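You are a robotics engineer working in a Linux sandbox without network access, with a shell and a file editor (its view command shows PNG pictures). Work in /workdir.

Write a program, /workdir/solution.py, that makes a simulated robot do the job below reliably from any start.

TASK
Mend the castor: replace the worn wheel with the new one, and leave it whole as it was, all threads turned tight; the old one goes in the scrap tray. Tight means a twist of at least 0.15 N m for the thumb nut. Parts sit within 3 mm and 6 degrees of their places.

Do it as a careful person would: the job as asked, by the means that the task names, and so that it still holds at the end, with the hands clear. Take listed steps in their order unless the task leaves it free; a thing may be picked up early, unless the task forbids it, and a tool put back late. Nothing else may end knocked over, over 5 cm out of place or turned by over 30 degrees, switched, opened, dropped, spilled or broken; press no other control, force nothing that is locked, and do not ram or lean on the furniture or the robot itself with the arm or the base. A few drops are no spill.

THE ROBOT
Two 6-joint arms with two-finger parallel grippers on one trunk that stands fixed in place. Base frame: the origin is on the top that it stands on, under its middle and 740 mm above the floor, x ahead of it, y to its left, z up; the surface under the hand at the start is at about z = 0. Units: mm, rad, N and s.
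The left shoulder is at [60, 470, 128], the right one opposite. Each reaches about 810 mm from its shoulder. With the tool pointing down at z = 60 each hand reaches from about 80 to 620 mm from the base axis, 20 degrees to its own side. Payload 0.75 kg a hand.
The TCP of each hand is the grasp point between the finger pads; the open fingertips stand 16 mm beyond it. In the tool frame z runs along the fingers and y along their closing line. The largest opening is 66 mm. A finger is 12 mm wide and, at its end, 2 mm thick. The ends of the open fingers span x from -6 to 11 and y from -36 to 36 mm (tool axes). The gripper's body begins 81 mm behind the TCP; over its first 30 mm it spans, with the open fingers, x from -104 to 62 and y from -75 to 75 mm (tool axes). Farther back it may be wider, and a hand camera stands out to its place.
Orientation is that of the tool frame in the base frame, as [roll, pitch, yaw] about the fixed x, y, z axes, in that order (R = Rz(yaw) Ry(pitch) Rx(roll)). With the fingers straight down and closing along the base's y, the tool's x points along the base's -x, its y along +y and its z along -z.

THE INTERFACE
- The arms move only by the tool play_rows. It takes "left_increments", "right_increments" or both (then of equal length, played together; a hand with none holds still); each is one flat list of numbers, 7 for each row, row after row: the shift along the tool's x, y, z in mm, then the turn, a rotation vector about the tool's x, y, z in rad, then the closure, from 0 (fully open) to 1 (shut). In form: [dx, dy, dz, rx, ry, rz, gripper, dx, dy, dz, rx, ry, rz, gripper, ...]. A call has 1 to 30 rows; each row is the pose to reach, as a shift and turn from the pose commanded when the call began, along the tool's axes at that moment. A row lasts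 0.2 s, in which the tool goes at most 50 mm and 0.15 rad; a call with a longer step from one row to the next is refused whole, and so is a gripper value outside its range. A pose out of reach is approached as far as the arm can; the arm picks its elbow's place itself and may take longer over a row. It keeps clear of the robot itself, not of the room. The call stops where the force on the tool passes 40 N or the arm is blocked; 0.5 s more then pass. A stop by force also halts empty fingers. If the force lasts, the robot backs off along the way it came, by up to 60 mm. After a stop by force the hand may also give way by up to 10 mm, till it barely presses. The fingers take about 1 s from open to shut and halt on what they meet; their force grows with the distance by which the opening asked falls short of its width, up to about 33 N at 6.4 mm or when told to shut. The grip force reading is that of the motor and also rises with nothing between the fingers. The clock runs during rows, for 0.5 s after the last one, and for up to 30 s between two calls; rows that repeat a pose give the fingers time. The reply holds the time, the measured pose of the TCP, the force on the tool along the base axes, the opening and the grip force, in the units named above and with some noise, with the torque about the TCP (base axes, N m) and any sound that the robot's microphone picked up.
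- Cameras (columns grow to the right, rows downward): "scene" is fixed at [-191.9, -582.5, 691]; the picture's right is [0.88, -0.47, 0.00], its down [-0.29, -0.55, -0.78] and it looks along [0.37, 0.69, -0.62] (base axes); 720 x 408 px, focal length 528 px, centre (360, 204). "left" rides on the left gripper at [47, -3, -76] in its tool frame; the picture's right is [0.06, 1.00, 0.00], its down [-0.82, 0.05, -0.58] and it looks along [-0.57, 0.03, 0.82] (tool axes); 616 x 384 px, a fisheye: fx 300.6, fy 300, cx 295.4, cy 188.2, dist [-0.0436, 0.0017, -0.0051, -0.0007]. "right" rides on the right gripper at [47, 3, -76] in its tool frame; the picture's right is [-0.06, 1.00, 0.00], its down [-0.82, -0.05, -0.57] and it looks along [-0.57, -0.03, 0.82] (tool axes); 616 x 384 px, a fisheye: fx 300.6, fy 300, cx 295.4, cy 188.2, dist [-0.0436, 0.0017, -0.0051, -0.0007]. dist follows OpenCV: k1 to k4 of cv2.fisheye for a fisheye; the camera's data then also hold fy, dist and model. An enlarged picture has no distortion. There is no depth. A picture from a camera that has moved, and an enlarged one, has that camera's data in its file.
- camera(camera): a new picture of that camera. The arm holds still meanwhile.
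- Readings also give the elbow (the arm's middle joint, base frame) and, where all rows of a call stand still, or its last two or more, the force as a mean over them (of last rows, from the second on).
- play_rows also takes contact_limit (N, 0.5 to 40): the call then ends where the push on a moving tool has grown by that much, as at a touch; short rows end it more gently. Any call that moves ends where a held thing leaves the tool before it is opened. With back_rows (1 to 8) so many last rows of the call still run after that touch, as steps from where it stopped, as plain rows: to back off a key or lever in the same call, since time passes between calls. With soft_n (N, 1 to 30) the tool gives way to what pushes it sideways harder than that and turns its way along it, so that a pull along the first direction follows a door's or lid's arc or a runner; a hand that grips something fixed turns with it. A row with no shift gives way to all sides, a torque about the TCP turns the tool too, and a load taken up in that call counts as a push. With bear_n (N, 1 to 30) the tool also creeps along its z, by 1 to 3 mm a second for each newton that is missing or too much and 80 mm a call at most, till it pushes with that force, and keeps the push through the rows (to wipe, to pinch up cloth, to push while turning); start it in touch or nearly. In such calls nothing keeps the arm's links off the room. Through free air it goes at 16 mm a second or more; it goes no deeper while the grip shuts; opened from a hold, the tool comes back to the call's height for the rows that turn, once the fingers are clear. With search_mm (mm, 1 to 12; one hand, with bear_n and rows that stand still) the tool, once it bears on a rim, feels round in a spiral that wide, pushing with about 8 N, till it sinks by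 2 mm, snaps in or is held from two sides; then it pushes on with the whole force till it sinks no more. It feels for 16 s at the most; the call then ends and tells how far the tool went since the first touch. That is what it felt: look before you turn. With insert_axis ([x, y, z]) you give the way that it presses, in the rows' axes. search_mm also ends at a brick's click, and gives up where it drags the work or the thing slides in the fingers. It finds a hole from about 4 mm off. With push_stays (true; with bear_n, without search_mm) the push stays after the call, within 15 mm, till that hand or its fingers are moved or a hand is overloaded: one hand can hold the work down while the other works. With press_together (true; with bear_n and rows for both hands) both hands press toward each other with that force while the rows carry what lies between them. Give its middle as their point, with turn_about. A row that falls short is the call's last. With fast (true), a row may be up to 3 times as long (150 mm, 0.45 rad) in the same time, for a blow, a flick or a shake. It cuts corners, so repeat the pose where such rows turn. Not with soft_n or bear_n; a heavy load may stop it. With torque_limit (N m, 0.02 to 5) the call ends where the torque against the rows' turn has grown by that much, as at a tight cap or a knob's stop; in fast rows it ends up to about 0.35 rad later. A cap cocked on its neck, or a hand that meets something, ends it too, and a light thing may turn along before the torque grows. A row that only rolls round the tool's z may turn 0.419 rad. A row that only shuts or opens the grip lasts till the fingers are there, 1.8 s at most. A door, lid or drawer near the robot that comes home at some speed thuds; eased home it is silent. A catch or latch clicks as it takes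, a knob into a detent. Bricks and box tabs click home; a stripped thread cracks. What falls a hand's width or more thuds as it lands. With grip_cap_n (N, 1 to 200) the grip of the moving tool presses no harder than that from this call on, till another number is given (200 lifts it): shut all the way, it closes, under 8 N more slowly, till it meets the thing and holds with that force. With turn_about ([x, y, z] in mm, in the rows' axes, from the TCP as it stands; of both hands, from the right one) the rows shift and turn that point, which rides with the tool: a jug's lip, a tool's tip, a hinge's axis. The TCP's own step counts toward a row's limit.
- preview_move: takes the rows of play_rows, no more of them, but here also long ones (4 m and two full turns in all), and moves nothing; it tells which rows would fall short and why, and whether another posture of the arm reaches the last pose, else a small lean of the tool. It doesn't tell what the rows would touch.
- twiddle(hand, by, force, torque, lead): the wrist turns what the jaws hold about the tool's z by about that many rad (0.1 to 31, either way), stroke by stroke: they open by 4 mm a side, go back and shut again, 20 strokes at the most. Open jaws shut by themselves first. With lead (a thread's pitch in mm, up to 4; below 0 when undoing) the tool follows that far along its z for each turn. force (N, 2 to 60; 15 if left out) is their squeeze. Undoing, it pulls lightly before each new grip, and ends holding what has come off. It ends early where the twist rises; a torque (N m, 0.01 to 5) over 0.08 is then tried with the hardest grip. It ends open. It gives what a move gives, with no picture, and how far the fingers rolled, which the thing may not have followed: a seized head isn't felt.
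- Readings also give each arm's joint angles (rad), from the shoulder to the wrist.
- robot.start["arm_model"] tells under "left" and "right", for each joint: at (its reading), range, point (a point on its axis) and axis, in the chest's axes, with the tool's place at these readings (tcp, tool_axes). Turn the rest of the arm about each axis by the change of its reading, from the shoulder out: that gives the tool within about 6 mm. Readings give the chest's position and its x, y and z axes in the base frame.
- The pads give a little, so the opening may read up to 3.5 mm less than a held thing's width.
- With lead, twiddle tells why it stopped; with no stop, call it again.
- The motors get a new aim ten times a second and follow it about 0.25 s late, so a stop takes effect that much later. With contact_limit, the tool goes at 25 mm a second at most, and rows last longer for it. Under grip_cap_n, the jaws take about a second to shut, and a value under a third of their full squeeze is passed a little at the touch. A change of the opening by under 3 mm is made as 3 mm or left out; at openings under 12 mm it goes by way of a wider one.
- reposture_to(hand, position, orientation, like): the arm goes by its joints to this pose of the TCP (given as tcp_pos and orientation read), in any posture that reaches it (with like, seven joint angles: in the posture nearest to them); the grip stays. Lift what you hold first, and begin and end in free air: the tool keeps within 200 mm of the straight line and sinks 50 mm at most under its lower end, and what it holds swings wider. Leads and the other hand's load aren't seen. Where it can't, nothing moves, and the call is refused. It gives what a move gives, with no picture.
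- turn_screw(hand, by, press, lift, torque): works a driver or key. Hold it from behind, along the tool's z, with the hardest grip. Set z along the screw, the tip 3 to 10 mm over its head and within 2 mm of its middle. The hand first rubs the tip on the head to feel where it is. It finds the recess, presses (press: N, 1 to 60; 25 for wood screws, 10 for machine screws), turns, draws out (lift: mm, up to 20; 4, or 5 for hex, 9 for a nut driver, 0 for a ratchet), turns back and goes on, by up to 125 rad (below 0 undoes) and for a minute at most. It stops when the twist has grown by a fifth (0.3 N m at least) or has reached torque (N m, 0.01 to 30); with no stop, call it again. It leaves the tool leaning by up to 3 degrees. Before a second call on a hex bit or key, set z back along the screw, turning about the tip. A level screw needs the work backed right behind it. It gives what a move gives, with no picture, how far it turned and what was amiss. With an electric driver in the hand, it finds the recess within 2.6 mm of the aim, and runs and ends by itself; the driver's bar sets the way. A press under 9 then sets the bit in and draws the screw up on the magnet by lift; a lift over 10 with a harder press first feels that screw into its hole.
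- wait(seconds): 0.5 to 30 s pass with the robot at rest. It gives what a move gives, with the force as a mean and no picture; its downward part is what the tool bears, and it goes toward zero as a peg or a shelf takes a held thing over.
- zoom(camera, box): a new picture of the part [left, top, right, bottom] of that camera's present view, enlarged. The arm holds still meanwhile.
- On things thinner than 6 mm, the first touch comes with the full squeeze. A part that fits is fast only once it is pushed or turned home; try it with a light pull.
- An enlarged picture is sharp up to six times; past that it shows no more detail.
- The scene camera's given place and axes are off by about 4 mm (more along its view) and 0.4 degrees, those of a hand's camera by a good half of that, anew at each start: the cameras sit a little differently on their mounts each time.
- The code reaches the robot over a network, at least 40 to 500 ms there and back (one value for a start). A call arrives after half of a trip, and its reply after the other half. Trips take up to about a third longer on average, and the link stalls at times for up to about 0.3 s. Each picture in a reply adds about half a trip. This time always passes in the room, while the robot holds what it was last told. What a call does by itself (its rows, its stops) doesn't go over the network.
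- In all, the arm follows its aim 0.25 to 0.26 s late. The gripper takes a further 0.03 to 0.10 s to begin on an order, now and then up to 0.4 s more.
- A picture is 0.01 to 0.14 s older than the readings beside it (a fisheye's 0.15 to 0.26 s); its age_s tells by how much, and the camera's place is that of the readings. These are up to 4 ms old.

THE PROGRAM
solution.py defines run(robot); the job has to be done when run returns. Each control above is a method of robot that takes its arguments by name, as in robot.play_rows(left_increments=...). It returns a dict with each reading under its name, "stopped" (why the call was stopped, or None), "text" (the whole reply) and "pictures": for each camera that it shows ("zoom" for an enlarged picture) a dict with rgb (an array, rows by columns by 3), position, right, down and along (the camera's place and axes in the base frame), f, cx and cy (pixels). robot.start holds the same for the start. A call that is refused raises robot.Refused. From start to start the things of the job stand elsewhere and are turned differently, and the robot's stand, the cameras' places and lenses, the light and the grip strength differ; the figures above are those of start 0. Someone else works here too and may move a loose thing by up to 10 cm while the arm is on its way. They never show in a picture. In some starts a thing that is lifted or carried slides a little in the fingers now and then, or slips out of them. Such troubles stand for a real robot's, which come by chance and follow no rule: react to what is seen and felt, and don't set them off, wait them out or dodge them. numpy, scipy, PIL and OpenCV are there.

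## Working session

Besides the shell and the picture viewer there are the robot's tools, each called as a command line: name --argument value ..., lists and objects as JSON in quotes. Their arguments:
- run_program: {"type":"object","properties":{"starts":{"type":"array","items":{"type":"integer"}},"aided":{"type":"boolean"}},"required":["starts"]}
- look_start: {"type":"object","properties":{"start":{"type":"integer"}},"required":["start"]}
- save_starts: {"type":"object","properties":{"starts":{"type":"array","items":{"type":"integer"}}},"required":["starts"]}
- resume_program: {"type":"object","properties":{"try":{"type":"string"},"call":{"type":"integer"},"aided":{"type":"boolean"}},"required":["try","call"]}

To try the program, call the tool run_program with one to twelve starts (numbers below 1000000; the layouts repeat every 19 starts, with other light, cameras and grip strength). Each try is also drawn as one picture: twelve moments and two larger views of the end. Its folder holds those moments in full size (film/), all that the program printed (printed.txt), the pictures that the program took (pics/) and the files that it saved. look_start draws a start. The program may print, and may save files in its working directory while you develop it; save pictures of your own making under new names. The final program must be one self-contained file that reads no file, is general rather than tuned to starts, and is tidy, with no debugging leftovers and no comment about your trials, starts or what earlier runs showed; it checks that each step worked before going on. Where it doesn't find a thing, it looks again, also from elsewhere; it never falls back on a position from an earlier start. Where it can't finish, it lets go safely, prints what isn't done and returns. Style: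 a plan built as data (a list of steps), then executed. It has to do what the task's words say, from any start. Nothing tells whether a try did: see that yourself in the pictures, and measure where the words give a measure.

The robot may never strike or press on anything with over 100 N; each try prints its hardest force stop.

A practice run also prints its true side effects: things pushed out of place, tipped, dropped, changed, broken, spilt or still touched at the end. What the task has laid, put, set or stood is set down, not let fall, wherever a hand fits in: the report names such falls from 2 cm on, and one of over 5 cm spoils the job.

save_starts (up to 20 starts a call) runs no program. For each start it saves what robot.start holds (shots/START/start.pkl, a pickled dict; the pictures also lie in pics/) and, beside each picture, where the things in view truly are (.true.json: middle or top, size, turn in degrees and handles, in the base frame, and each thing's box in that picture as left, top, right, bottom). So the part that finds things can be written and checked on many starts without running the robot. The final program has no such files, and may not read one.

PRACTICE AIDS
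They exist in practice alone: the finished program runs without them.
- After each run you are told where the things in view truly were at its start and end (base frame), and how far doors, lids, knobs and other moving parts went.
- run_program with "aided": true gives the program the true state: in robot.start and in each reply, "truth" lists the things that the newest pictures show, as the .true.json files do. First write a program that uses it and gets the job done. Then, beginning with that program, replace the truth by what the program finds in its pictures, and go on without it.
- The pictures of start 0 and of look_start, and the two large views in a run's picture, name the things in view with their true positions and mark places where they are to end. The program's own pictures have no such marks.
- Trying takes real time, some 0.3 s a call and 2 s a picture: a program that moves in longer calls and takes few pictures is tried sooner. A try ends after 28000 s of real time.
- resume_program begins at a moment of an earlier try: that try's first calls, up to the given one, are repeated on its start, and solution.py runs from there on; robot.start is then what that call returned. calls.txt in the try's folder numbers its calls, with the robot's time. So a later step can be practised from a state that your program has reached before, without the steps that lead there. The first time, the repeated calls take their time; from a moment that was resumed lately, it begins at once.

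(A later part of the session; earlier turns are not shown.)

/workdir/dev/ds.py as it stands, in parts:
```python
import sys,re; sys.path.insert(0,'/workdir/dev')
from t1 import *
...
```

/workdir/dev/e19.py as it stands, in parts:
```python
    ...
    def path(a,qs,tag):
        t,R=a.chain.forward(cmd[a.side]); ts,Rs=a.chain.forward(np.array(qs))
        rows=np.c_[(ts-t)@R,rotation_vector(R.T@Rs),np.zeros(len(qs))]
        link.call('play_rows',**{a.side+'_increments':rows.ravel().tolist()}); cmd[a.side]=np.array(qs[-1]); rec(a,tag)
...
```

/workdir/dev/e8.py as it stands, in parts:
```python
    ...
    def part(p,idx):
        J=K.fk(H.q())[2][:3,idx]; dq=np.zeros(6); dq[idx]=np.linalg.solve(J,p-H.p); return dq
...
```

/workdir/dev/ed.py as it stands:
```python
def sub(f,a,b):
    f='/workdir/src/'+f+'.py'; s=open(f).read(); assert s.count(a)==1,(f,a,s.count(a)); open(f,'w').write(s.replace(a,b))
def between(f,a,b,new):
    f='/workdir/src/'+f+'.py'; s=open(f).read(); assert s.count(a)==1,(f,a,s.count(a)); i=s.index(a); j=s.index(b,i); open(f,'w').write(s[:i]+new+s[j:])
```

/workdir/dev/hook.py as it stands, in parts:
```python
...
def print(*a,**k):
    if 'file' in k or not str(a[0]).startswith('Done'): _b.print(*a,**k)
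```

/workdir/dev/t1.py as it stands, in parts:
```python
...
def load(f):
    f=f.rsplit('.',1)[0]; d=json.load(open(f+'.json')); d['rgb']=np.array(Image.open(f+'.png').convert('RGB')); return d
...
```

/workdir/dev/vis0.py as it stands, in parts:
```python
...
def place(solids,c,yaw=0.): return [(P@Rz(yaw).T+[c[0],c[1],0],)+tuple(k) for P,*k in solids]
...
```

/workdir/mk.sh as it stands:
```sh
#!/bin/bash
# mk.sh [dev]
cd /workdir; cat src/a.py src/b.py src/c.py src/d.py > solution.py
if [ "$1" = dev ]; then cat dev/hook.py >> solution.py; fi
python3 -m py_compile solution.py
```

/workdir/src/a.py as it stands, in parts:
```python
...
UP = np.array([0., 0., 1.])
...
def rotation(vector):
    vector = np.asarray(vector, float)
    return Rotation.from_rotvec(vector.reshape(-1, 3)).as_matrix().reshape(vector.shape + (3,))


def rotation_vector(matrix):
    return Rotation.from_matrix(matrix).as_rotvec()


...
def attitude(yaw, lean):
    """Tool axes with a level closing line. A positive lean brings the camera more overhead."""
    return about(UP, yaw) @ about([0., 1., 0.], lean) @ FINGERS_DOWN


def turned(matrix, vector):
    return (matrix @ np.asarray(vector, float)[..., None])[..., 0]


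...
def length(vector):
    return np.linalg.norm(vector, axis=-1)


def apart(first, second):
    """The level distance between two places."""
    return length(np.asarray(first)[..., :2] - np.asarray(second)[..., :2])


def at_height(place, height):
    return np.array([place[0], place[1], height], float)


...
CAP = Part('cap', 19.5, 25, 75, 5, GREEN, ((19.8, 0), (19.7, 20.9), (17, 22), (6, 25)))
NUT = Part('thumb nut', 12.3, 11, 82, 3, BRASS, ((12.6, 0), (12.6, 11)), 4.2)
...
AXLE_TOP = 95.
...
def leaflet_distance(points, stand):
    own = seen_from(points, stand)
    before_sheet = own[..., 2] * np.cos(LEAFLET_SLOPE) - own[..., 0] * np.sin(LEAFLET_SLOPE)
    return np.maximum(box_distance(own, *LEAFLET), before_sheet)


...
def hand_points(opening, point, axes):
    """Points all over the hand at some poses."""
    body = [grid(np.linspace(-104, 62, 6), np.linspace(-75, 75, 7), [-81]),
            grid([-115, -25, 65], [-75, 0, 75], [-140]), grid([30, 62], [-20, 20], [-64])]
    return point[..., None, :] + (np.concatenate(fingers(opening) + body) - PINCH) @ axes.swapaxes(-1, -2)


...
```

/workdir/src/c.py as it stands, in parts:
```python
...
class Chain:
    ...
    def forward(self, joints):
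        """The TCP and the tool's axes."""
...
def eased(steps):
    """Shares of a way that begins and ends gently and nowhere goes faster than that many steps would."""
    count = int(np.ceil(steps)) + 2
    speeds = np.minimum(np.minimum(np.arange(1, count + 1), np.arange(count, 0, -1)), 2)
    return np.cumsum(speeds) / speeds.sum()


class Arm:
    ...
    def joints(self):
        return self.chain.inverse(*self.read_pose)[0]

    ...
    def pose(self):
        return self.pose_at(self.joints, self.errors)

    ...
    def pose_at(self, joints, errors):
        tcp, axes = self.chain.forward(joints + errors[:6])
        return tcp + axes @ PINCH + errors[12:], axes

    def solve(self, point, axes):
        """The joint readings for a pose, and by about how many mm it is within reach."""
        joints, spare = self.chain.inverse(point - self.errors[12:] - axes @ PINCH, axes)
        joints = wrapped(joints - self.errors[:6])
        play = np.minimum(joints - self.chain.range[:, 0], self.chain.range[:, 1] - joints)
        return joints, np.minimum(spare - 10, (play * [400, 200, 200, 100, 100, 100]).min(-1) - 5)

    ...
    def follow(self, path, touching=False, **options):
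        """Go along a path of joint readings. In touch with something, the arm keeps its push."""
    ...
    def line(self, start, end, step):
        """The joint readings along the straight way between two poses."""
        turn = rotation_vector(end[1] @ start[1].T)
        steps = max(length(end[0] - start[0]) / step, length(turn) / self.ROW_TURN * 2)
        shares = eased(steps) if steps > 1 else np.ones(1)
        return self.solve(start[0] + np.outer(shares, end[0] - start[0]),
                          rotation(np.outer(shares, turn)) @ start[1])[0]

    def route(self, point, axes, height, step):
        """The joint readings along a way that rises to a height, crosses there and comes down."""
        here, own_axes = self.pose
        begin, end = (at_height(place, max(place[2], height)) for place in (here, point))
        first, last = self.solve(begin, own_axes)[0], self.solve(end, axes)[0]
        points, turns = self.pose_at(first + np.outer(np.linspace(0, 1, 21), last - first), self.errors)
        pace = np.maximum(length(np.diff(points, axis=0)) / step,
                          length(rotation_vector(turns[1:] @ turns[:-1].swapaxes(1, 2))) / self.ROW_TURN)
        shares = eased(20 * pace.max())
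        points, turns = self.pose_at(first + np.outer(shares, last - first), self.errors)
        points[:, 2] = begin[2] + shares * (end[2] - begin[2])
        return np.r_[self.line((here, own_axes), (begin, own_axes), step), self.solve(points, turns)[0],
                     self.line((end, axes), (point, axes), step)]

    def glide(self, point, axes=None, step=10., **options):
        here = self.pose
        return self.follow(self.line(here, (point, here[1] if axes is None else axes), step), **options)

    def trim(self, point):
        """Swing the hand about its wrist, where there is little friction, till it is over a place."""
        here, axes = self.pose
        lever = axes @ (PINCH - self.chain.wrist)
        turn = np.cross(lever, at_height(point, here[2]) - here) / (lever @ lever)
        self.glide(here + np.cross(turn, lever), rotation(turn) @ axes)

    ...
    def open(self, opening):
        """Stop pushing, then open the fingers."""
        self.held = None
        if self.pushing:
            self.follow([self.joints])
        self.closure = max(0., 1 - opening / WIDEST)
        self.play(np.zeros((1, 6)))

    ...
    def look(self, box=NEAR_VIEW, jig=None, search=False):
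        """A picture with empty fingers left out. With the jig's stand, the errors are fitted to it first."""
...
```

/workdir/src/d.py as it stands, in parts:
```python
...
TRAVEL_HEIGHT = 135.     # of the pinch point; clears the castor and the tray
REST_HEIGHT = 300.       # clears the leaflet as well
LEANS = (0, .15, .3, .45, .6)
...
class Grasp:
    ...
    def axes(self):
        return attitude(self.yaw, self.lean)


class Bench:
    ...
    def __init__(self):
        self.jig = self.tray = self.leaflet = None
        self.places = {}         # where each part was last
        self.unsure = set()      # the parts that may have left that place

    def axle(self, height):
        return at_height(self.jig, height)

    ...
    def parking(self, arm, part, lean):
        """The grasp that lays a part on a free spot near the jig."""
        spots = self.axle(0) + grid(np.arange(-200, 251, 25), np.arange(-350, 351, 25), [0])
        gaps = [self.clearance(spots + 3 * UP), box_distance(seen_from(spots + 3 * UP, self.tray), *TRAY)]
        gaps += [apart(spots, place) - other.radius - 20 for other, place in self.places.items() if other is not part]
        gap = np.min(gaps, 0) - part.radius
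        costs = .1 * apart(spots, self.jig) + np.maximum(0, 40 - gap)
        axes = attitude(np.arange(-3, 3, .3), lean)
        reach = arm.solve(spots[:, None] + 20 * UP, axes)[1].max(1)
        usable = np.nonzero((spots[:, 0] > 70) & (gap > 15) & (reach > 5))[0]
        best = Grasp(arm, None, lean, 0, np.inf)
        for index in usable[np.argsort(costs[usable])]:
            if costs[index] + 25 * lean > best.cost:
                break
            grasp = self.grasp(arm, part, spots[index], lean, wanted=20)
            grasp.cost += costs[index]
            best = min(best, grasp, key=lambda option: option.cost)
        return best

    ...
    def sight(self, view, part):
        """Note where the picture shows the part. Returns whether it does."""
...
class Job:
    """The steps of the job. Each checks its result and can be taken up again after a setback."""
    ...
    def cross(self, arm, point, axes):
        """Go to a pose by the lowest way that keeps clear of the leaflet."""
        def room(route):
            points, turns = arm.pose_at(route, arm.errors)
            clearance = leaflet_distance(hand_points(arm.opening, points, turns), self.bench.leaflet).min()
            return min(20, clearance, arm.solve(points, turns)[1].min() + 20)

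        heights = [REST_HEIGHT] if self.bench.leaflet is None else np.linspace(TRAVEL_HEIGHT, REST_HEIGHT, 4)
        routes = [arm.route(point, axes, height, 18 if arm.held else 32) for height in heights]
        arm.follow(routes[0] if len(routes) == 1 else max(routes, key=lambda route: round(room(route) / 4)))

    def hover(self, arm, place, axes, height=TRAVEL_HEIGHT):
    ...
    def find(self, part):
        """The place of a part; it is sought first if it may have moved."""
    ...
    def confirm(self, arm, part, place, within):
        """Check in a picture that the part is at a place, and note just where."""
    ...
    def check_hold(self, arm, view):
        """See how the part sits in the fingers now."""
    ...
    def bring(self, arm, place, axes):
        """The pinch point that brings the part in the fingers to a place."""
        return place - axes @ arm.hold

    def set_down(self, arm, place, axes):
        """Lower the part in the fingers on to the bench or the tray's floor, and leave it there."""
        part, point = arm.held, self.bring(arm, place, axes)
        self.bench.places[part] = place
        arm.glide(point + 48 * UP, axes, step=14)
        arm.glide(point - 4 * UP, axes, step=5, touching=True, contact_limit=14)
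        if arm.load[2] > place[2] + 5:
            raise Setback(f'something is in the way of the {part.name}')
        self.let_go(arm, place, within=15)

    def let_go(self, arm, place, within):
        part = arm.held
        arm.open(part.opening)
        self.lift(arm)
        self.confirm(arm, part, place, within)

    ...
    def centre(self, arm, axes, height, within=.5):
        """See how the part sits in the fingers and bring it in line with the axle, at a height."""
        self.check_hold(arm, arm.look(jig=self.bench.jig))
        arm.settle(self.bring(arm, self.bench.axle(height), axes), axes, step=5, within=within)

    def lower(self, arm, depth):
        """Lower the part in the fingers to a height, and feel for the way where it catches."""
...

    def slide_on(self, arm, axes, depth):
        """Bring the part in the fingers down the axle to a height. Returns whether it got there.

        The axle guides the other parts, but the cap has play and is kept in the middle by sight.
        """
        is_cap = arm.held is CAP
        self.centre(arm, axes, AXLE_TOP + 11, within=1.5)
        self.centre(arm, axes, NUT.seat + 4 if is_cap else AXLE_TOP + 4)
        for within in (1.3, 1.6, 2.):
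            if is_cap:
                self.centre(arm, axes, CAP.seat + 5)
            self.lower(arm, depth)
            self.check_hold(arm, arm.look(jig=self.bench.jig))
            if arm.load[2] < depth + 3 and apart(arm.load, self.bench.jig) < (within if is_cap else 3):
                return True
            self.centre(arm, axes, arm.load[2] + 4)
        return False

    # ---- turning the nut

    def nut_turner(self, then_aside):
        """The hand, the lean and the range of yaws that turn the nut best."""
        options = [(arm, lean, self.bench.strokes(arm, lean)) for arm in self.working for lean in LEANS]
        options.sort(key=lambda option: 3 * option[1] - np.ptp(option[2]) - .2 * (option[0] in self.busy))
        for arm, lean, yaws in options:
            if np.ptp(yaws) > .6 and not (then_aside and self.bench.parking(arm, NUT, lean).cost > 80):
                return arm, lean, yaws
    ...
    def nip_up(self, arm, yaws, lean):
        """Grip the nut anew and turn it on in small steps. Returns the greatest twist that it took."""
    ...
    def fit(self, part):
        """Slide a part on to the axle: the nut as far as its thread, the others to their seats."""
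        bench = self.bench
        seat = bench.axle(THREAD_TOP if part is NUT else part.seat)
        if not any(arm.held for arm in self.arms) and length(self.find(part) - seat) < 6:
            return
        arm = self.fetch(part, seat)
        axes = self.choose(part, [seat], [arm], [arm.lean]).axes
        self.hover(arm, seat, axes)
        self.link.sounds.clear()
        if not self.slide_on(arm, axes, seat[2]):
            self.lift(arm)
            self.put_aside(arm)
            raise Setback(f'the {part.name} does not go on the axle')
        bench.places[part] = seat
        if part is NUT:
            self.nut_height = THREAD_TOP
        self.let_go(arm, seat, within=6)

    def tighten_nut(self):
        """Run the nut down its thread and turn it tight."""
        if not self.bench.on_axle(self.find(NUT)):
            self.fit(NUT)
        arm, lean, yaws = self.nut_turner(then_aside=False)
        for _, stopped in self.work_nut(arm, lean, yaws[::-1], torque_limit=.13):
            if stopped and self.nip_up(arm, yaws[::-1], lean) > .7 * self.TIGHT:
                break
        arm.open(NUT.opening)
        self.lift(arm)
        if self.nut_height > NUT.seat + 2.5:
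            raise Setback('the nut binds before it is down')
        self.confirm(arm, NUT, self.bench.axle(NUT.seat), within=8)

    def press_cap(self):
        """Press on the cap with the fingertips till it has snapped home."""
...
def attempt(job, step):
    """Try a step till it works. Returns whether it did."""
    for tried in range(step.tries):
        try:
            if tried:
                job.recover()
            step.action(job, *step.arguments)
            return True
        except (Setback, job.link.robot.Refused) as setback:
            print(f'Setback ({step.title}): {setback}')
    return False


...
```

```bash
cd /workdir && cat > /tmp/e5.py <<'EOF'
import sys; sys.path.insert(0,'/workdir/dev')
from ed import *
between('c',"    def route(self","    def glide(",'''    def route(self, point, axes, height, step):
        """The joint readings along a way that rises to a height, crosses there level and comes down."""
        here, own_axes = self.pose
        begin, end = (at_height(place, max(place[2], height)) for place in (here, point))
        first, last = self.solve(begin, own_axes)[0], self.solve(end, axes)[0]

        def poses(shares):
            points, turns = self.pose_at(first + np.outer(shares, last - first), self.errors)
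            points[:, 2] = begin[2] + shares * (end[2] - begin[2])
            upright = turned(turns, own_axes[2] + np.outer(shares, axes[2] - own_axes[2]))
            return points, rotation(np.cross(upright, UP)) @ turns

        points, turns = poses(np.linspace(0, 1, 21))
        pace = np.maximum(length(np.diff(points, axis=0)) / step,
                          length(rotation_vector(turns[1:] @ turns[:-1].swapaxes(1, 2))) / self.ROW_TURN)
        return np.r_[self.line((here, own_axes), (begin, own_axes), step),
                     self.solve(*poses(eased(20 * pace.max())))[0], self.line((end, axes), (point, axes), step)]

''')
sub('d',"""        self.unsure = set()      # the parts that may have left that place
""","""        self.unsure = set()      # the parts that may have left that place
        self.blocked = []        # the spots where a hand has met something
""")
sub('d',"""        gap = np.min(gaps, 0) - part.radius
""","""        gaps += [apart(spots, place) - 60 for place in self.blocked]
        gap = np.min(gaps, 0) - part.radius
""")
sub('d',"""        if arm.load[2] > place[2] + 5:
""","""        if arm.load[2] > place[2] + 5:
            self.bench.blocked.append(place)
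""")
sub('d',"""        if not any(arm.held for arm in self.arms) and length(self.find(part) - seat) < 6:
""","""        within = 6 if part in (NUT, CAP) else 2.3
        if not any(arm.held for arm in self.arms) and length(self.find(part) - seat) < within:
""")
sub('d',"self.let_go(arm, seat, within=6)","self.let_go(arm, seat, within)")
sub('d',"arm.load[2] < depth + 3 and","arm.load[2] < depth + 2.3 and")
sub('d',"except (Setback, job.link.robot.Refused) as setback:","except (Setback, job.link.robot.Refused, ValueError, cv2.error) as setback:")
EOF
python3 /tmp/e5.py; ./mk.sh dev; cat > dev/t10.py <<'EOF'
import sys; sys.path.insert(0,'dev')
from t1 import *
class R: pass
st=pickle.load(open('shots/0/start.pkl','rb')); r=R(); r.start=st; J=Job(r); rng=np.random.default_rng(0); worst=[]
for k in range(300):
    A=J.arms[k%2]; ln=rng.choice(LEANS)
    while True:
        P=[(np.array([rng.uniform(80,400),rng.uniform(-350,350),135.]),attitude(rng.uniform(-3,3),ln)) for _ in range(2)]
        if all(A.solve(*p)[1]>5 for p in P): break
    tcp,ax=A.chain.forward(A.solve(*P[0])[0]); J.link.readings={A.side+'_tcp_pos':tcp,A.side+'_orientation':Rotation.from_matrix(ax).as_euler('xyz')}
    q=A.route(*P[1],135,18); p,t=A.pose_at(q,A.errors); up=t@P[0][1][2]
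    worst.append((np.degrees(np.arccos(np.clip(up[:,2],-1,1))).max(),abs(np.diff(q,axis=0)).max(),A.solve(p,t)[1].min(),abs(p[:,2]-135).max(),len(q)))
print(np.percentile(worst,[0,1,10,50,90,99,100],axis=0))
EOF
python3 dev/t10.py
```

```text
[[   0.      0.03 -115.76    0.      5.  ]
 [   0.      0.04  -19.32    0.      6.99]
 [   0.      0.05    7.37    0.     12.  ]
 [   0.      0.12   29.14    0.01   21.  ]
 [   0.77    0.16   67.36    0.06   36.  ]
 [   4.54    0.21   85.82    1.52   48.01]
 [  13.2     0.3    87.55    8.4    53.  ]]
```

```bash
cd /workdir && cat > /tmp/e6.py <<'EOF'
import sys; sys.path.insert(0,'/workdir/dev')
from ed import *
sub('c','''    def route(self, point, axes, height, step):
        """The joint readings along a way that rises to a height, crosses there level and comes down."""
''','''    def route(self, point, axes, height, level):
        """The joint readings along a way that rises to a height, crosses there and comes down.

        With level, the hand does not tilt on the way; that needs more room in the joints.
        """
        step = 18 if self.held else 32
''')
sub('c',"return points, rotation(np.cross(upright, UP)) @ turns","return points, rotation(np.cross(upright, UP) * level) @ turns")
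sub('d',"""        routes = [arm.route(point, axes, height, 18 if arm.held else 32) for height in heights]
        arm.follow(routes[0] if len(routes) == 1 else max(routes, key=lambda route: round(room(route) / 4)))
""","""        routes = [arm.route(point, axes, height, level) for level in (True, False) for height in heights]
        arm.follow(max(routes, key=lambda route: round(room(route) / 4)))
""")
sub('d',"""        heights = [REST_HEIGHT] if self.bench.leaflet is None else np.linspace(TRAVEL_HEIGHT, REST_HEIGHT, 4)
""","""        heights = [REST_HEIGHT] if leaflet is None else np.linspace(TRAVEL_HEIGHT, REST_HEIGHT, 4)
""")
sub('d',"""        def room(route):
            points, turns = arm.pose_at(route, arm.errors)
            clearance = leaflet_distance(hand_points(arm.opening, points, turns), self.bench.leaflet).min()
            return min(20, clearance, arm.solve(points, turns)[1].min() + 20)
""","""        leaflet = self.bench.leaflet

        def room(route):
            points, turns = arm.pose_at(route, arm.errors)
            hands = hand_points(arm.opening, points, turns)
            clearance = np.inf if leaflet is None else leaflet_distance(hands, leaflet).min()
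            return min(20, clearance, arm.solve(points, turns)[1].min() + 20)
""")
EOF
python3 /tmp/e6.py; ./mk.sh dev
```

```text
(no output)
```

run_program --starts '[100,101,102,103,104,105,106,107,108,109,110,111]' --aided true

```text
start 100: the program ran to its end; ended at 1104 s after 505 calls; force stops 0; side effects: none; picture: runs/032_start100/film.png
truly, at the start (base frame, mm): new wheel middle [177.0, 293.0, 11.0], turned -165.0 degrees; hub cap middle [90.0, 80.0, 87.0], turned -90.0 degrees; worn wheel middle [90.0, 80.0, 63.0], turned -90.0 degrees; scrap tray top [90.0, -160.0, 4.0], turned -90.0 degrees
truly, at the end (base frame, mm): new wheel middle [90.0, 79.0, 63.0], turned -163.0 degrees; hub cap middle [90.0, 80.0, 87.0], turned -89.0 degrees; worn wheel middle [93.0, -160.0, 15.0], turned -73.0 degrees; scrap tray top [90.0, -160.0, 4.0], turned -90.0 degrees; scrap tray middle [90.0, -160.0, 20.0], turned -90.0 degrees; leaflet middle [375.0, -41.0, 133.0], turned -81.0 degrees
Setback (put the cap on): the cap does not go on the axle
calls 505 robot time 1103.8 real 536

start 101: the program ran to its end; ended at 900 s after 404 calls; force stops 0; side effects: none; picture: runs/032_start101/film.png
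truly, at the start (base frame, mm): new wheel middle [124.0, 211.0, 11.0], turned 132.0 degrees; hub cap middle [140.0, 30.0, 87.0], turned -90.0 degrees; worn wheel middle [140.0, 30.0, 63.0], turned -90.0 degrees; scrap tray top [140.0, -210.0, 4.0], turned -90.0 degrees; leaflet middle [444.0, 54.0, 133.0], turned -84.0 degrees; scrap tray middle [140.0, -210.0, 20.0], turned -90.0 degrees
truly, at the end (base frame, mm): new wheel middle [140.0, 30.0, 63.0], turned 126.0 degrees; hub cap middle [140.0, 30.0, 89.0], turned -90.0 degrees; worn wheel middle [142.0, -208.0, 15.0], turned -90.0 degrees; scrap tray top [140.0, -210.0, 4.0], turned -90.0 degrees; scrap tray middle [140.0, -210.0, 20.0], turned -90.0 degrees
Setback (fit the new wheel): the new wheel is not in view
calls 404 robot time 900.1 real 462

start 102: the program ran to its end; ended at 947 s after 397 calls; force stops 0; side effects: none; picture: runs/032_start102/film.png
truly, at the start (base frame, mm): new wheel middle [31.0, 116.0, 11.0], turned -52.0 degrees; hub cap middle [140.0, 30.0, 87.0], turned -90.0 degrees; worn wheel middle [140.0, 30.0, 63.0], turned -90.0 degrees; scrap tray top [140.0, -210.0, 4.0], turned -90.0 degrees; leaflet middle [383.0, 57.0, 133.0], turned -83.0 degrees; scrap tray middle [140.0, -210.0, 20.0], turned -90.0 degrees
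truly, at the end (base frame, mm): new wheel middle [140.0, 30.0, 63.0], turned -77.0 degrees; hub cap middle [140.0, 30.0, 87.0], turned -89.0 degrees; worn wheel middle [143.0, -208.0, 15.0], turned -90.0 degrees; scrap tray top [140.0, -210.0, 4.0], turned -90.0 degrees; scrap tray middle [140.0, -210.0, 20.0], turned -90.0 degrees; leaflet middle [383.0, 57.0, 133.0], turned -83.0 degrees
calls 397 robot time 947.0 real 458

start 103: the program ran to its end; ended at 540 s after 328 calls; force stops 0; side effects: none; picture: runs/032_start103/film.png
truly, at the start (base frame, mm): new wheel middle [256.0, 67.0, 11.0], turned 143.0 degrees; hub cap middle [290.0, -120.0, 87.0], turned -90.0 degrees; worn wheel middle [290.0, -120.0, 63.0], turned -90.0 degrees; scrap tray top [290.0, -360.0, 4.0], turned -90.0 degrees; scrap tray middle [290.0, -360.0, 20.0], turned -90.0 degrees; leaflet middle [568.0, -109.0, 133.0], turned -86.0 degrees
truly, at the end (base frame, mm): new wheel middle [290.0, -119.0, 63.0], turned -132.0 degrees; hub cap middle [290.0, -120.0, 87.0], turned -71.0 degrees; worn wheel middle [290.0, -360.0, 15.0], turned -90.0 degrees; scrap tray top [290.0, -360.0, 4.0], turned -90.0 degrees; scrap tray middle [290.0, -360.0, 20.0], turned -90.0 degrees
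calls 328 robot time 540.0 real 281

start 104: the program ran to its end; ended at 956 s after 416 calls; force stops 0; side effects: none; picture: runs/032_start104/film.png
truly, at the start (base frame, mm): new wheel middle [128.0, 192.0, 11.0], turned 171.0 degrees; hub cap middle [140.0, -20.0, 87.0], turned -90.0 degrees; worn wheel middle [140.0, -20.0, 63.0], turned -90.0 degrees; scrap tray top [140.0, -260.0, 4.0], turned -90.0 degrees; leaflet middle [388.0, -59.0, 133.0], turned -83.0 degrees; scrap tray middle [140.0, -260.0, 20.0], turned -90.0 degrees
truly, at the end (base frame, mm): new wheel middle [140.0, -19.0, 63.0], turned 171.0 degrees; hub cap middle [140.0, -20.0, 89.0], turned -110.0 degrees; worn wheel middle [144.0, -261.0, 15.0], turned -90.0 degrees; scrap tray top [140.0, -260.0, 4.0], turned -90.0 degrees; scrap tray middle [140.0, -260.0, 20.0], turned -90.0 degrees; leaflet middle [388.0, -59.0, 133.0], turned -83.0 degrees
calls 416 robot time 956.0 real 465

start 105: the program ran to its end; ended at 620 s after 328 calls; force stops 0; side effects: none; picture: runs/032_start105/film.png
truly, at the start (base frame, mm): new wheel middle [196.0, 232.0, 11.0], turned -168.0 degrees; hub cap middle [240.0, -20.0, 87.0], turned -90.0 degrees; worn wheel middle [240.0, -20.0, 63.0], turned -90.0 degrees; scrap tray top [240.0, -260.0, 4.0], turned -90.0 degrees; scrap tray middle [240.0, -260.0, 20.0], turned -90.0 degrees; leaflet middle [561.0, -37.0, 133.0], turned -92.0 degrees
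truly, at the end (base frame, mm): new wheel middle [240.0, -20.0, 63.0], turned -168.0 degrees; hub cap middle [240.0, -20.0, 87.0], turned -92.0 degrees; worn wheel middle [244.0, -261.0, 15.0], turned -90.0 degrees; scrap tray top [240.0, -260.0, 4.0], turned -90.0 degrees; scrap tray middle [240.0, -260.0, 20.0], turned -90.0 degrees
calls 328 robot time 619.5 real 304

start 106: the program ran to its end; ended at 649 s after 336 calls; force stops 0; side effects: none; picture: runs/032_start106/film.png
truly, at the start (base frame, mm): new wheel middle [193.0, 264.0, 11.0], turned 133.0 degrees; hub cap middle [190.0, -20.0, 87.0], turned -90.0 degrees; worn wheel middle [190.0, -20.0, 63.0], turned -90.0 degrees; scrap tray top [190.0, -260.0, 4.0], turned -90.0 degrees; leaflet middle [459.0, 33.0, 133.0], turned -94.0 degrees; scrap tray middle [190.0, -260.0, 20.0], turned -90.0 degrees
truly, at the end (base frame, mm): new wheel middle [191.0, -20.0, 63.0], turned 131.0 degrees; hub cap middle [190.0, -20.0, 87.0], turned -92.0 degrees; worn wheel middle [188.0, -261.0, 15.0], turned -90.0 degrees; scrap tray top [190.0, -260.0, 4.0], turned -90.0 degrees; scrap tray middle [190.0, -260.0, 20.0], turned -90.0 degrees
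calls 336 robot time 648.6 real 321

start 107: the program ran to its end; ended at 699 s after 367 calls; force stops 0; side effects: none; picture: runs/032_start107/film.png
truly, at the start (base frame, mm): new wheel middle [324.0, 258.0, 11.0], turned 136.0 degrees; hub cap middle [290.0, 30.0, 87.0], turned -90.0 degrees; worn wheel middle [290.0, 30.0, 63.0], turned -90.0 degrees; scrap tray top [290.0, -210.0, 4.0], turned -90.0 degrees; leaflet middle [519.0, 116.0, 133.0], turned -86.0 degrees; scrap tray middle [290.0, -210.0, 20.0], turned -90.0 degrees
truly, at the end (base frame, mm): new wheel middle [290.0, 30.0, 63.0], turned 136.0 degrees; hub cap middle [290.0, 30.0, 87.0], turned -91.0 degrees; worn wheel middle [292.0, -210.0, 15.0], turned 74.0 degrees; scrap tray top [290.0, -210.0, 4.0], turned -90.0 degrees; scrap tray middle [290.0, -210.0, 20.0], turned -90.0 degrees; leaflet middle [519.0, 116.0, 133.0], turned -86.0 degrees
calls 367 robot time 699.0 real 345

start 108: the program ran to its end; ended at 620 s after 372 calls; force stops 0; side effects: none; picture: runs/032_start108/film.png
truly, at the start (base frame, mm): new wheel middle [230.0, 228.0, 11.0], turned -11.0 degrees; hub cap middle [190.0, 80.0, 87.0], turned -90.0 degrees; worn wheel middle [190.0, 80.0, 63.0], turned -90.0 degrees; scrap tray top [190.0, -160.0, 4.0], turned -90.0 degrees; leaflet middle [435.0, 183.0, 133.0], turned -75.0 degrees; scrap tray middle [190.0, -160.0, 20.0], turned -90.0 degrees
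truly, at the end (base frame, mm): new wheel middle [190.0, 80.0, 63.0], turned -11.0 degrees; hub cap middle [190.0, 80.0, 87.0], turned -93.0 degrees; worn wheel middle [191.0, -158.0, 15.0], turned -57.0 degrees; scrap tray top [190.0, -160.0, 4.0], turned -90.0 degrees; leaflet middle [435.0, 183.0, 133.0], turned -75.0 degrees; scrap tray middle [190.0, -160.0, 20.0], turned -90.0 degrees
calls 372 robot time 619.6 real 306

start 109: the program ran to its end; ended at 618 s after 320 calls; force stops 0; side effects: none; picture: runs/032_start109/film.png
truly, at the start (base frame, mm): new wheel middle [278.0, -69.0, 11.0], turned -64.0 degrees; hub cap middle [240.0, 30.0, 87.0], turned -90.0 degrees; worn wheel middle [240.0, 30.0, 63.0], turned -90.0 degrees; scrap tray top [240.0, -210.0, 4.0], turned -90.0 degrees; scrap tray middle [240.0, -210.0, 20.0], turned -90.0 degrees; leaflet middle [527.0, -64.0, 133.0], turned -99.0 degrees
truly, at the end (base frame, mm): new wheel middle [240.0, 30.0, 63.0], turned -107.0 degrees; hub cap middle [240.0, 30.0, 87.0], turned -93.0 degrees; worn wheel middle [239.0, -211.0, 15.0], turned -90.0 degrees; scrap tray top [240.0, -210.0, 4.0], turned -90.0 degrees; scrap tray middle [240.0, -210.0, 20.0], turned -90.0 degrees
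calls 320 robot time 617.9 real 309

start 110: the program ran to its end; ended at 621 s after 357 calls; force stops 0; side effects: none; picture: runs/032_start110/film.png
truly, at the start (base frame, mm): new wheel middle [364.0, 126.0, 11.0], turned 131.0 degrees; hub cap middle [240.0, -20.0, 87.0], turned -90.0 degrees; worn wheel middle [240.0, -20.0, 63.0], turned -90.0 degrees; scrap tray top [240.0, -260.0, 4.0], turned -90.0 degrees; scrap tray middle [240.0, -260.0, 20.0], turned -90.0 degrees; leaflet middle [551.0, -58.0, 133.0], turned -94.0 degrees
truly, at the end (base frame, mm): new wheel middle [240.0, -20.0, 63.0], turned 131.0 degrees; hub cap middle [240.0, -20.0, 89.0], turned -75.0 degrees; worn wheel middle [236.0, -258.0, 15.0], turned -90.0 degrees; scrap tray top [240.0, -260.0, 4.0], turned -90.0 degrees; scrap tray middle [240.0, -260.0, 20.0], turned -90.0 degrees
calls 357 robot time 620.6 real 314

start 111: the program ran to its end; ended at 1058 s after 481 calls; force stops 0; side effects: none; picture: runs/032_start111/film.png
truly, at the start (base frame, mm): new wheel middle [230.0, 224.0, 11.0], turned 57.0 degrees; hub cap middle [140.0, 30.0, 87.0], turned -90.0 degrees; worn wheel middle [140.0, 30.0, 63.0], turned -90.0 degrees; scrap tray top [140.0, -210.0, 4.0], turned -90.0 degrees; leaflet middle [448.0, -3.0, 133.0], turned -93.0 degrees; scrap tray middle [140.0, -210.0, 20.0], turned -90.0 degrees
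truly, at the end (base frame, mm): new wheel middle [140.0, 30.0, 63.0], turned 57.0 degrees; hub cap middle [140.0, 30.0, 87.0], turned -89.0 degrees; worn wheel middle [139.0, -208.0, 15.0], turned -73.0 degrees; scrap tray top [140.0, -210.0, 4.0], turned -90.0 degrees; scrap tray middle [140.0, -210.0, 20.0], turned -90.0 degrees
Setback (fit the spacer): the spacer is not where it was expected
calls 481 robot time 1057.8 real 512
```

```bash
cd /workdir && python3 dev/audit.py 032 | cut -c1-140; n=$(grep -n "!!!!!" runs/032_start100/log.txt | head -1 | cut -d: -f1); sed -n "$((n-62)),$((n-12))p" runs/032_start100/log.txt | grep -v "align\|zoom" | sed -E 's/ +/ /g; s/\[ /[/g; s/\.glide//; s/slide_on/so/; s/ w38\..//; s/centre.settle/cs/' | cut -c1-135
```

```text
032_start100 rel 0 0 0 4 51 74 90 0 76 | T0.28 nut 82 cap 0,0,75,0 Fmax 28 {'pop': 1, 'snap': 1} align>=0.31 feel 2 ['460:put_aside']
032_start101 rel 0 0 0 4 52 74 90 76 | T0.33 nut 82 cap 0,0,76,0 Fmax 25 {'pop': 1, 'snap': 1} align>=0.43 feel 2 ['151:put_aside']
032_start102 rel 0 0 0 4 51 74 90 76 | T0.43 nut 82 cap 0,0,75,0 Fmax 22 {'pop': 1, 'snap': 1} align>=0.32 feel 2 ['130:put_aside', '147:put
032_start103 rel 0 0 0 4 52 74 90 75 | T0.34 nut 82 cap 0,0,75,0 Fmax 26 {'pop': 1, 'snap': 1} align>=0.45 feel 1 ['107:put_aside', '125:set
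032_start104 rel 0 0 0 4 52 74 90 75 | T0.34 nut 82 cap 0,0,76,0 Fmax 23 {'pop': 1, 'snap': 1} align>=0.43 feel 0 ['183:set_down']
032_start105 rel 0 0 0 4 51/t3 74 90 76 | T0.39 nut 82 cap 0,0,75,0 Fmax 17 {'pop': 1, 'snap': 1} align>=0.42 feel 2 
032_start106 rel 0 0 0 4 52 74 90 76 | T0.51 nut 82 cap 0,0,75,0 Fmax 19 {'pop': 1, 'snap': 1} align>=0.39 feel 2 ['33:put_aside', '121:put_
032_start107 rel 0 0 0 4 53 74 90 76 | T0.50 nut 82 cap 0,0,75,0 Fmax 20 {'pop': 1, 'snap': 1} align>=0.31 feel 3 ['33:put_aside', '104:put_
032_start108 rel 0 0 0 4 52 74 90 76 | T0.52 nut 82 cap 0,0,75,0 Fmax 22 {'pop': 1, 'snap': 1} align>=0.42 feel 0 ['35:put_aside', '121:put_
032_start109 rel 0 0 0 4 52 75 91 76 | T0.38 nut 82 cap 0,0,75,0 Fmax 22 {'pop': 1, 'snap': 1} align>=0.43 feel 1 ['34:put_aside', '117:put_
032_start110 rel 0 0 0 4 52 74 90 76 | T0.38 nut 82 cap 0,0,76,0 Fmax 19 {'pop': 1, 'snap': 1} align>=0.42 feel 2 ['101:put_aside', '124:put
032_start111 rel 0 0 0 4 51 74 90 75 | T0.35 nut 82 cap 0,0,75,0 Fmax 22 {'pop': 1, 'snap': 1} align>=0.44 feel 4 ['162:put_aside']
427 985s l fetch.take_hold.lift n12 [-1.7 126.3 132.7] y-0.00 t26.0 F[0 0 -5] T0.03 load[-1.7 126.4 122. ] true[-1 126 122 t1 y-90]
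428 989s l hover.cross n13 [2.5 0.3 134. ] y0.00 t25.6 F[-2 6 -2] T-0.01 load[2.6 0.4 123.3] true[2 1 124 t0 y-89]
 fit cap from [2.4 0.7 123.3] to [2.4 0.5 123.5] tilt -0.5 sup 1.00 [((2), (1), 124, 0)]
430 992s l so.cs n7 [0.5 -1.6 118.8] y0.00 t25.7 F[0 -2 3] T0.00 load[0.7 -1.8 108.2] true[0 -2 109 t0 y-90]
431 993s l so.cs.trim n2 [-0.4 -0.5 117.7] y-0.00 t25.7 F[0 -2 3] T-0.00 load[-0.2 -0.6 107.1] true[0 0 108 t0 y-90]
 fit cap from [-0.1 -0.5 107. ] to [-0. -0.3 107.1] tilt -0.5 sup 1.00 [((0), (0), 108, 0)]
433 996s l so.cs n8 [-1. 0.2 97.3] y-0.01 t26.0 F[1 0 3] T-0.04 load[-0.6 0.2 86.9] true[-1 0 87 t0 y-90]
434 997s l so.cs.trim n2 [-0.6 -0.2 96.5] y-0.00 t26.0 F[0 -1 2] T-0.02 load[-0.2 -0.1 86.1] true[-1 0 87 t0 y-90]
 fit cap from [-0.4 -0.2 86.2] to [-0.5 -0.1 85.7] tilt -0.6 sup 1.00 [((-1), (0), 86, 0)]
436 999s l so.cs n5 [0. 0.9 88.5] y0.00 t25.7 F[1 -2 2] T-0.02 load[0.5 1.1 77.6] true[0 1 79 t0 y-90]
437 1000s l so.cs n2 [-1.5 0.9 90.8] y-0.00 t25.8 F[-1 5 -1] T0.01 load[-1.1 1.1 79.9] true[-1 1 81 t0 y-90]
438 1001s l so.cs.trim n2 [-0.7 0. 90.6] y-0.00 t25.7 F[-1 6 0] T-0.03 load[-0.3 0.2 79.7] true[-1 0 81 t0 y-90]
439 1004s l so.lower n6 [0.5 -2.2 86.6] y-0.00 t25.3 F[0 0 3] T-0.02 load[1. -2.2 75.6] true[0 -2 76 t1 y-90]
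 fit cap from [1. -2.4 75.5] to [0.4 -2.1 75.5] tilt -0.1 sup 1.00 [((0), (-2), 76, 1)]
 fit cap from [0.5 -2.1 75.5] to [0.4 -2. 75.4] tilt -0.0 sup 1.00 [((0), (-2), 76, 1)]
442 1006s l so.cs n2 [0.8 -0.5 91.6] y0.00 t25.6 F[1 -1 -3] T-0.02 load[0.6 -0. 80.6] true[1 0 82 t0 y-90]
443 1007s l so.cs.trim n2 [0.8 -0.5 92.4] y0.00 t25.7 F[1 -2 -3] T-0.02 load[0.5 -0.1 81.4] true[1 0 82 t0 y-90]
444 1008s l so.cs n2 [0.4 -0.6 90.4] y0.00 t25.7 F[-1 5 0] T-0.00 load[0.1 -0.1 79.4] true[1 0 81 t0 y-90]
 fit cap from [-0.2 -0.1 79.4] to [0.7 -0.4 79.9] tilt -0.5 sup 1.00 [((1), (0), 81, 0)]
446 1010s l so.cs.trim n2 [-1.1 0.1 90.4] y0.00 t26.2 F[-2 6 -1] T-0.03 load[-0.5 0.3 79.8] true[-1 0 80 t1 y-90]
447 1012s l so.lower n6 [-0.1 -2.5 85.8] y0.00 t26.0 F[0 -2 4] T0.01 load[0.5 -2.4 75.2] true[0 -2 76 t0 y-90]
 fit cap from [0.7 -2.3 75.3] to [0.4 -2.4 75. ] tilt -0.2 sup 1.00 [((0), (-2), 76, 0)]
 fit cap from [0.5 -2.4 75. ] to [0.4 -2.4 75.1] tilt -0.3 sup 1.00 [((0), (-2), 76, 0)]
450 1014s l so.cs n2 [-0.3 -0.2 90. ] y0.00 t25.7 F[1 -4 -3] T0.04 load[0.1 -0.1 79.1] true[0 0 80 t0 y-90]
 fit cap from [0. -0.1 79. ] to [-0.3 -0.1 78.9] tilt -0.1 sup 1.00 [((0), (0), 80, 0)]
452 1016s l so.lower n5 [0.4 -2.2 86. ] y-0.00 t25.6 F[0 -1 5] T-0.02 load[0.5 -2.3 75.1] true[1 -2 76 t1 y-90]
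 fit cap from [0.3 -2.3 75. ] to [0.5 -2.2 75. ] tilt -0.0 sup 1.00 [((1), (-2), 76, 1)]
 fit cap from [0.5 -2.1 75.1] to [0.4 -2.2 74.9] tilt -0.1 sup 1.00 [((0), (-2), 76, 1)]
455 1018s l so.cs n2 [-0.1 -0. 89.3] y0.00 t25.7 F[1 0 -4] T0.01 load[0.1 -0. 78.4] true[0 0 79 t0 y-90]
```

```bash
cd /workdir && cat > /tmp/e7.py <<'EOF'
import sys; sys.path.insert(0,'/workdir/dev')
from ed import *
between('d',"    def slide_on(self","    # ---- turning the nut",'''    def slide_on(self, arm, axes, depth):
        """Bring the part in the fingers down the axle to a height. Returns whether it got there.

        The axle guides the other parts, but the cap has play and is kept in the middle by sight.
        """
        jig, is_cap = self.bench.jig, arm.held is CAP
        self.centre(arm, axes, AXLE_TOP + 11, within=1.5)
        for height in (NUT.seat + 4, CAP.seat + 5) if is_cap else (AXLE_TOP + 4,):
            self.centre(arm, axes, height)
        for _ in range(3):
            self.lower(arm, depth)
            for _ in range(3):
                if is_cap and apart(arm.load, jig) > .8:
                    arm.trim(self.bring(arm, self.bench.axle(depth), arm.pose[1]))
            self.check_hold(arm, arm.look(jig=jig))
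            if arm.load[2] < depth + 2.3 and apart(arm.load, jig) < (1.6 if is_cap else 3):
                return True
            self.centre(arm, axes, arm.load[2] + 4)
        return False

''')
sub('d',"""            if stopped and self.nip_up(arm, yaws[::-1], lean) > .7 * self.TIGHT:
                break
""","""            twist = self.nip_up(arm, yaws[::-1], lean) if stopped else 0
            if twist > .8 * self.TIGHT:
                break
""")
sub('d',"""        self.confirm(arm, NUT, self.bench.axle(NUT.seat), within=8)
""","""        self.confirm(arm, NUT, self.bench.axle(NUT.seat), within=8)
        print(f'The thumb nut has taken a twist of {twist:.2f} N m')
""")
EOF
python3 /tmp/e7.py; ./mk.sh dev
```

```text
(no output)
```

run_program --starts '[100,119,112,113,114,115,116,117]' --aided true

```text
start 100: the program ran to its end; ended at 1018 s after 452 calls; force stops 0; side effects: none; picture: runs/033_start100/film.png
truly, at the start (base frame, mm): new wheel middle [177.0, 293.0, 11.0], turned -165.0 degrees; hub cap middle [90.0, 80.0, 87.0], turned -90.0 degrees; worn wheel middle [90.0, 80.0, 63.0], turned -90.0 degrees; scrap tray top [90.0, -160.0, 4.0], turned -90.0 degrees
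truly, at the end (base frame, mm): new wheel middle [90.0, 79.0, 63.0], turned -165.0 degrees; hub cap middle [90.0, 80.0, 89.0], turned -117.0 degrees; worn wheel middle [94.0, -158.0, 15.0], turned -82.0 degrees; scrap tray top [90.0, -160.0, 4.0], turned -90.0 degrees; scrap tray middle [90.0, -160.0, 20.0], turned -90.0 degrees; leaflet middle [375.0, -41.0, 133.0], turned -81.0 degrees
The thumb nut has taken a twist of 0.31 N m
Setback (put the cap on): the cap is not where it was expected
calls 452 robot time 1017.5 real 519

start 119: the program ran to its end; ended at 587 s after 338 calls; force stops 0; side effects: none; picture: runs/033_start119/film.png
truly, at the start (base frame, mm): new wheel middle [177.0, 293.0, 11.0], turned -165.0 degrees; hub cap middle [90.0, 80.0, 87.0], turned -90.0 degrees; worn wheel middle [90.0, 80.0, 63.0], turned -90.0 degrees; scrap tray top [90.0, -160.0, 4.0], turned -90.0 degrees
truly, at the end (base frame, mm): new wheel middle [90.0, 79.0, 63.0], turned -175.0 degrees; spacer middle [90.0, 80.0, 78.0], turned -81.0 degrees; thumb nut middle [150.0, 268.0, 12.0], turned 12.0 degrees; hub cap middle [90.0, 204.0, 13.0], turned -90.0 degrees; worn wheel middle [91.0, -161.0, 15.0], turned -72.0 degrees; scrap tray top [90.0, -160.0, 4.0], turned -90.0 degrees; scrap tray middle [90.0, -160.0, 20.0], turned -90.0 degrees; leaflet middle [375.0, -41.0, 133.0], turned -81.0 degrees
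Setback (lay the thumb nut aside): the thumb nut is no longer in the fingers
Setback (put the thumb nut on the axle): the thumb nut is not in view
Setback (put the thumb nut on the axle): the thumb nut is not in view
Setback (put the thumb nut on the axle): the thumb nut is not in view
Setback (put the thumb nut on the axle): the thumb nut is not in view
Setback (put the thumb nut on the axle): the thumb nut is not in view
Setback (put the thumb nut on the axle): the thumb nut is not in view
Not done: put the thumb nut on the axle; turn the thumb nut tight; put the cap on; press the cap home; take the hands clear
calls 338 robot time 586.5 real 326

start 112: the program ran to its end; ended at 599 s after 352 calls; force stops 0; side effects: none; picture: runs/033_start112/film.png
truly, at the start (base frame, mm): new wheel middle [194.0, 10.0, 11.0], turned 54.0 degrees; hub cap middle [290.0, -70.0, 87.0], turned -90.0 degrees; worn wheel middle [290.0, -70.0, 63.0], turned -90.0 degrees; scrap tray top [290.0, -310.0, 4.0], turned -90.0 degrees; scrap tray middle [290.0, -310.0, 20.0], turned -90.0 degrees; leaflet middle [568.0, -113.0, 133.0], turned -77.0 degrees
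truly, at the end (base frame, mm): new wheel middle [290.0, -70.0, 63.0], turned 52.0 degrees; hub cap middle [290.0, -70.0, 87.0], turned -90.0 degrees; worn wheel middle [292.0, -308.0, 15.0], turned -89.0 degrees; scrap tray top [290.0, -310.0, 4.0], turned -90.0 degrees; scrap tray middle [290.0, -310.0, 20.0], turned -90.0 degrees
Setback (fit the new wheel): the new wheel is no longer in the fingers
The thumb nut has taken a twist of 0.30 N m
calls 352 robot time 599.3 real 328

start 113: the program ran to its end; ended at 704 s after 380 calls; force stops 0; side effects: none; picture: runs/033_start113/film.png
truly, at the start (base frame, mm): new wheel middle [293.0, 73.0, 11.0], turned -154.0 degrees; hub cap middle [240.0, -70.0, 87.0], turned -90.0 degrees; worn wheel middle [240.0, -70.0, 63.0], turned -90.0 degrees; scrap tray top [240.0, -310.0, 4.0], turned -90.0 degrees; scrap tray middle [240.0, -310.0, 20.0], turned -90.0 degrees; leaflet middle [516.0, -105.0, 133.0], turned -79.0 degrees
truly, at the end (base frame, mm): new wheel middle [240.0, -70.0, 63.0], turned -1.0 degrees; hub cap middle [240.0, -70.0, 87.0], turned -106.0 degrees; worn wheel middle [241.0, -307.0, 15.0], turned -89.0 degrees; scrap tray top [240.0, -310.0, 4.0], turned -90.0 degrees; scrap tray middle [240.0, -310.0, 20.0], turned -90.0 degrees
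Setback (put the worn wheel in the scrap tray): the worn wheel is no longer in the fingers
Setback (put the worn wheel in the scrap tray): the tray is not where it was
Setback (fit the new wheel): the new wheel is not where it was expected
The thumb nut has taken a twist of 0.31 N m
calls 380 robot time 703.4 real 395

start 114: the program ran to its end; ended at 577 s after 330 calls; force stops 0; side effects: none; picture: runs/033_start114/film.png
truly, at the start (base frame, mm): new wheel middle [163.0, 166.0, 11.0], turned 142.0 degrees; hub cap middle [190.0, 30.0, 87.0], turned -90.0 degrees; worn wheel middle [190.0, 30.0, 63.0], turned -90.0 degrees; scrap tray top [190.0, -210.0, 4.0], turned -90.0 degrees; leaflet middle [426.0, 137.0, 133.0], turned -84.0 degrees; scrap tray middle [190.0, -210.0, 20.0], turned -90.0 degrees
truly, at the end (base frame, mm): new wheel middle [190.0, 30.0, 63.0], turned 143.0 degrees; hub cap middle [190.0, 30.0, 87.0], turned -170.0 degrees; worn wheel middle [186.0, -206.0, 15.0], turned -90.0 degrees; scrap tray top [190.0, -210.0, 4.0], turned -90.0 degrees; scrap tray middle [190.0, -210.0, 20.0], turned -90.0 degrees; leaflet middle [426.0, 137.0, 133.0], turned -84.0 degrees
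The thumb nut has taken a twist of 0.61 N m
calls 330 robot time 576.8 real 324

start 115: the program ran to its end; ended at 927 s after 443 calls; force stops 0; side effects: none; picture: runs/033_start115/film.png
truly, at the start (base frame, mm): new wheel middle [190.0, 199.0, 11.0], turned 28.0 degrees; hub cap middle [140.0, 30.0, 87.0], turned -90.0 degrees; worn wheel middle [140.0, 30.0, 63.0], turned -90.0 degrees; scrap tray top [140.0, -210.0, 4.0], turned -90.0 degrees; leaflet middle [404.0, -36.0, 133.0], turned -93.0 degrees; scrap tray middle [140.0, -210.0, 20.0], turned -90.0 degrees
truly, at the end (base frame, mm): new wheel middle [140.0, 30.0, 63.0], turned 28.0 degrees; hub cap middle [140.0, 30.0, 89.0], turned -90.0 degrees; worn wheel middle [142.0, -211.0, 15.0], turned -90.0 degrees; scrap tray top [140.0, -210.0, 4.0], turned -90.0 degrees; scrap tray middle [140.0, -210.0, 20.0], turned -90.0 degrees
The thumb nut has taken a twist of 0.42 N m
calls 443 robot time 927.1 real 501

start 116: the program ran to its end; ended at 645 s after 328 calls; force stops 0; side effects: none; picture: runs/033_start116/film.png
truly, at the start (base frame, mm): new wheel middle [146.0, 274.0, 11.0], turned 126.0 degrees; hub cap middle [240.0, 80.0, 87.0], turned -90.0 degrees; worn wheel middle [240.0, 80.0, 63.0], turned -90.0 degrees; scrap tray top [240.0, -160.0, 4.0], turned -90.0 degrees; leaflet middle [488.0, 124.0, 133.0], turned -90.0 degrees; scrap tray middle [240.0, -160.0, 20.0], turned -90.0 degrees
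truly, at the end (base frame, mm): new wheel middle [240.0, 80.0, 63.0], turned 126.0 degrees; hub cap middle [240.0, 80.0, 89.0], turned -90.0 degrees; worn wheel middle [240.0, -157.0, 15.0], turned 48.0 degrees; scrap tray top [240.0, -160.0, 4.0], turned -90.0 degrees; scrap tray middle [240.0, -160.0, 20.0], turned -90.0 degrees; leaflet middle [488.0, 124.0, 133.0], turned -90.0 degrees
The thumb nut has taken a twist of 0.36 N m
calls 328 robot time 644.9 real 352

start 117: the program ran to its end; ended at 591 s after 365 calls; force stops 0; side effects: none; picture: runs/033_start117/film.png
truly, at the start (base frame, mm): new wheel middle [212.0, 132.0, 11.0], turned -49.0 degrees; hub cap middle [240.0, -20.0, 87.0], turned -90.0 degrees; worn wheel middle [240.0, -20.0, 63.0], turned -90.0 degrees; scrap tray top [240.0, -260.0, 4.0], turned -90.0 degrees; leaflet middle [497.0, 86.0, 133.0], turned -77.0 degrees; scrap tray middle [240.0, -260.0, 20.0], turned -90.0 degrees
truly, at the end (base frame, mm): new wheel middle [240.0, -20.0, 63.0], turned -49.0 degrees; hub cap middle [240.0, -20.0, 87.0], turned -90.0 degrees; worn wheel middle [241.0, -255.0, 15.0], turned -90.0 degrees; scrap tray top [240.0, -260.0, 4.0], turned -90.0 degrees; scrap tray middle [240.0, -260.0, 20.0], turned -90.0 degrees
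Setback (fit the new wheel): the new wheel is not where it was expected
The thumb nut has taken a twist of 0.30 N m
calls 365 robot time 591.0 real 327
```

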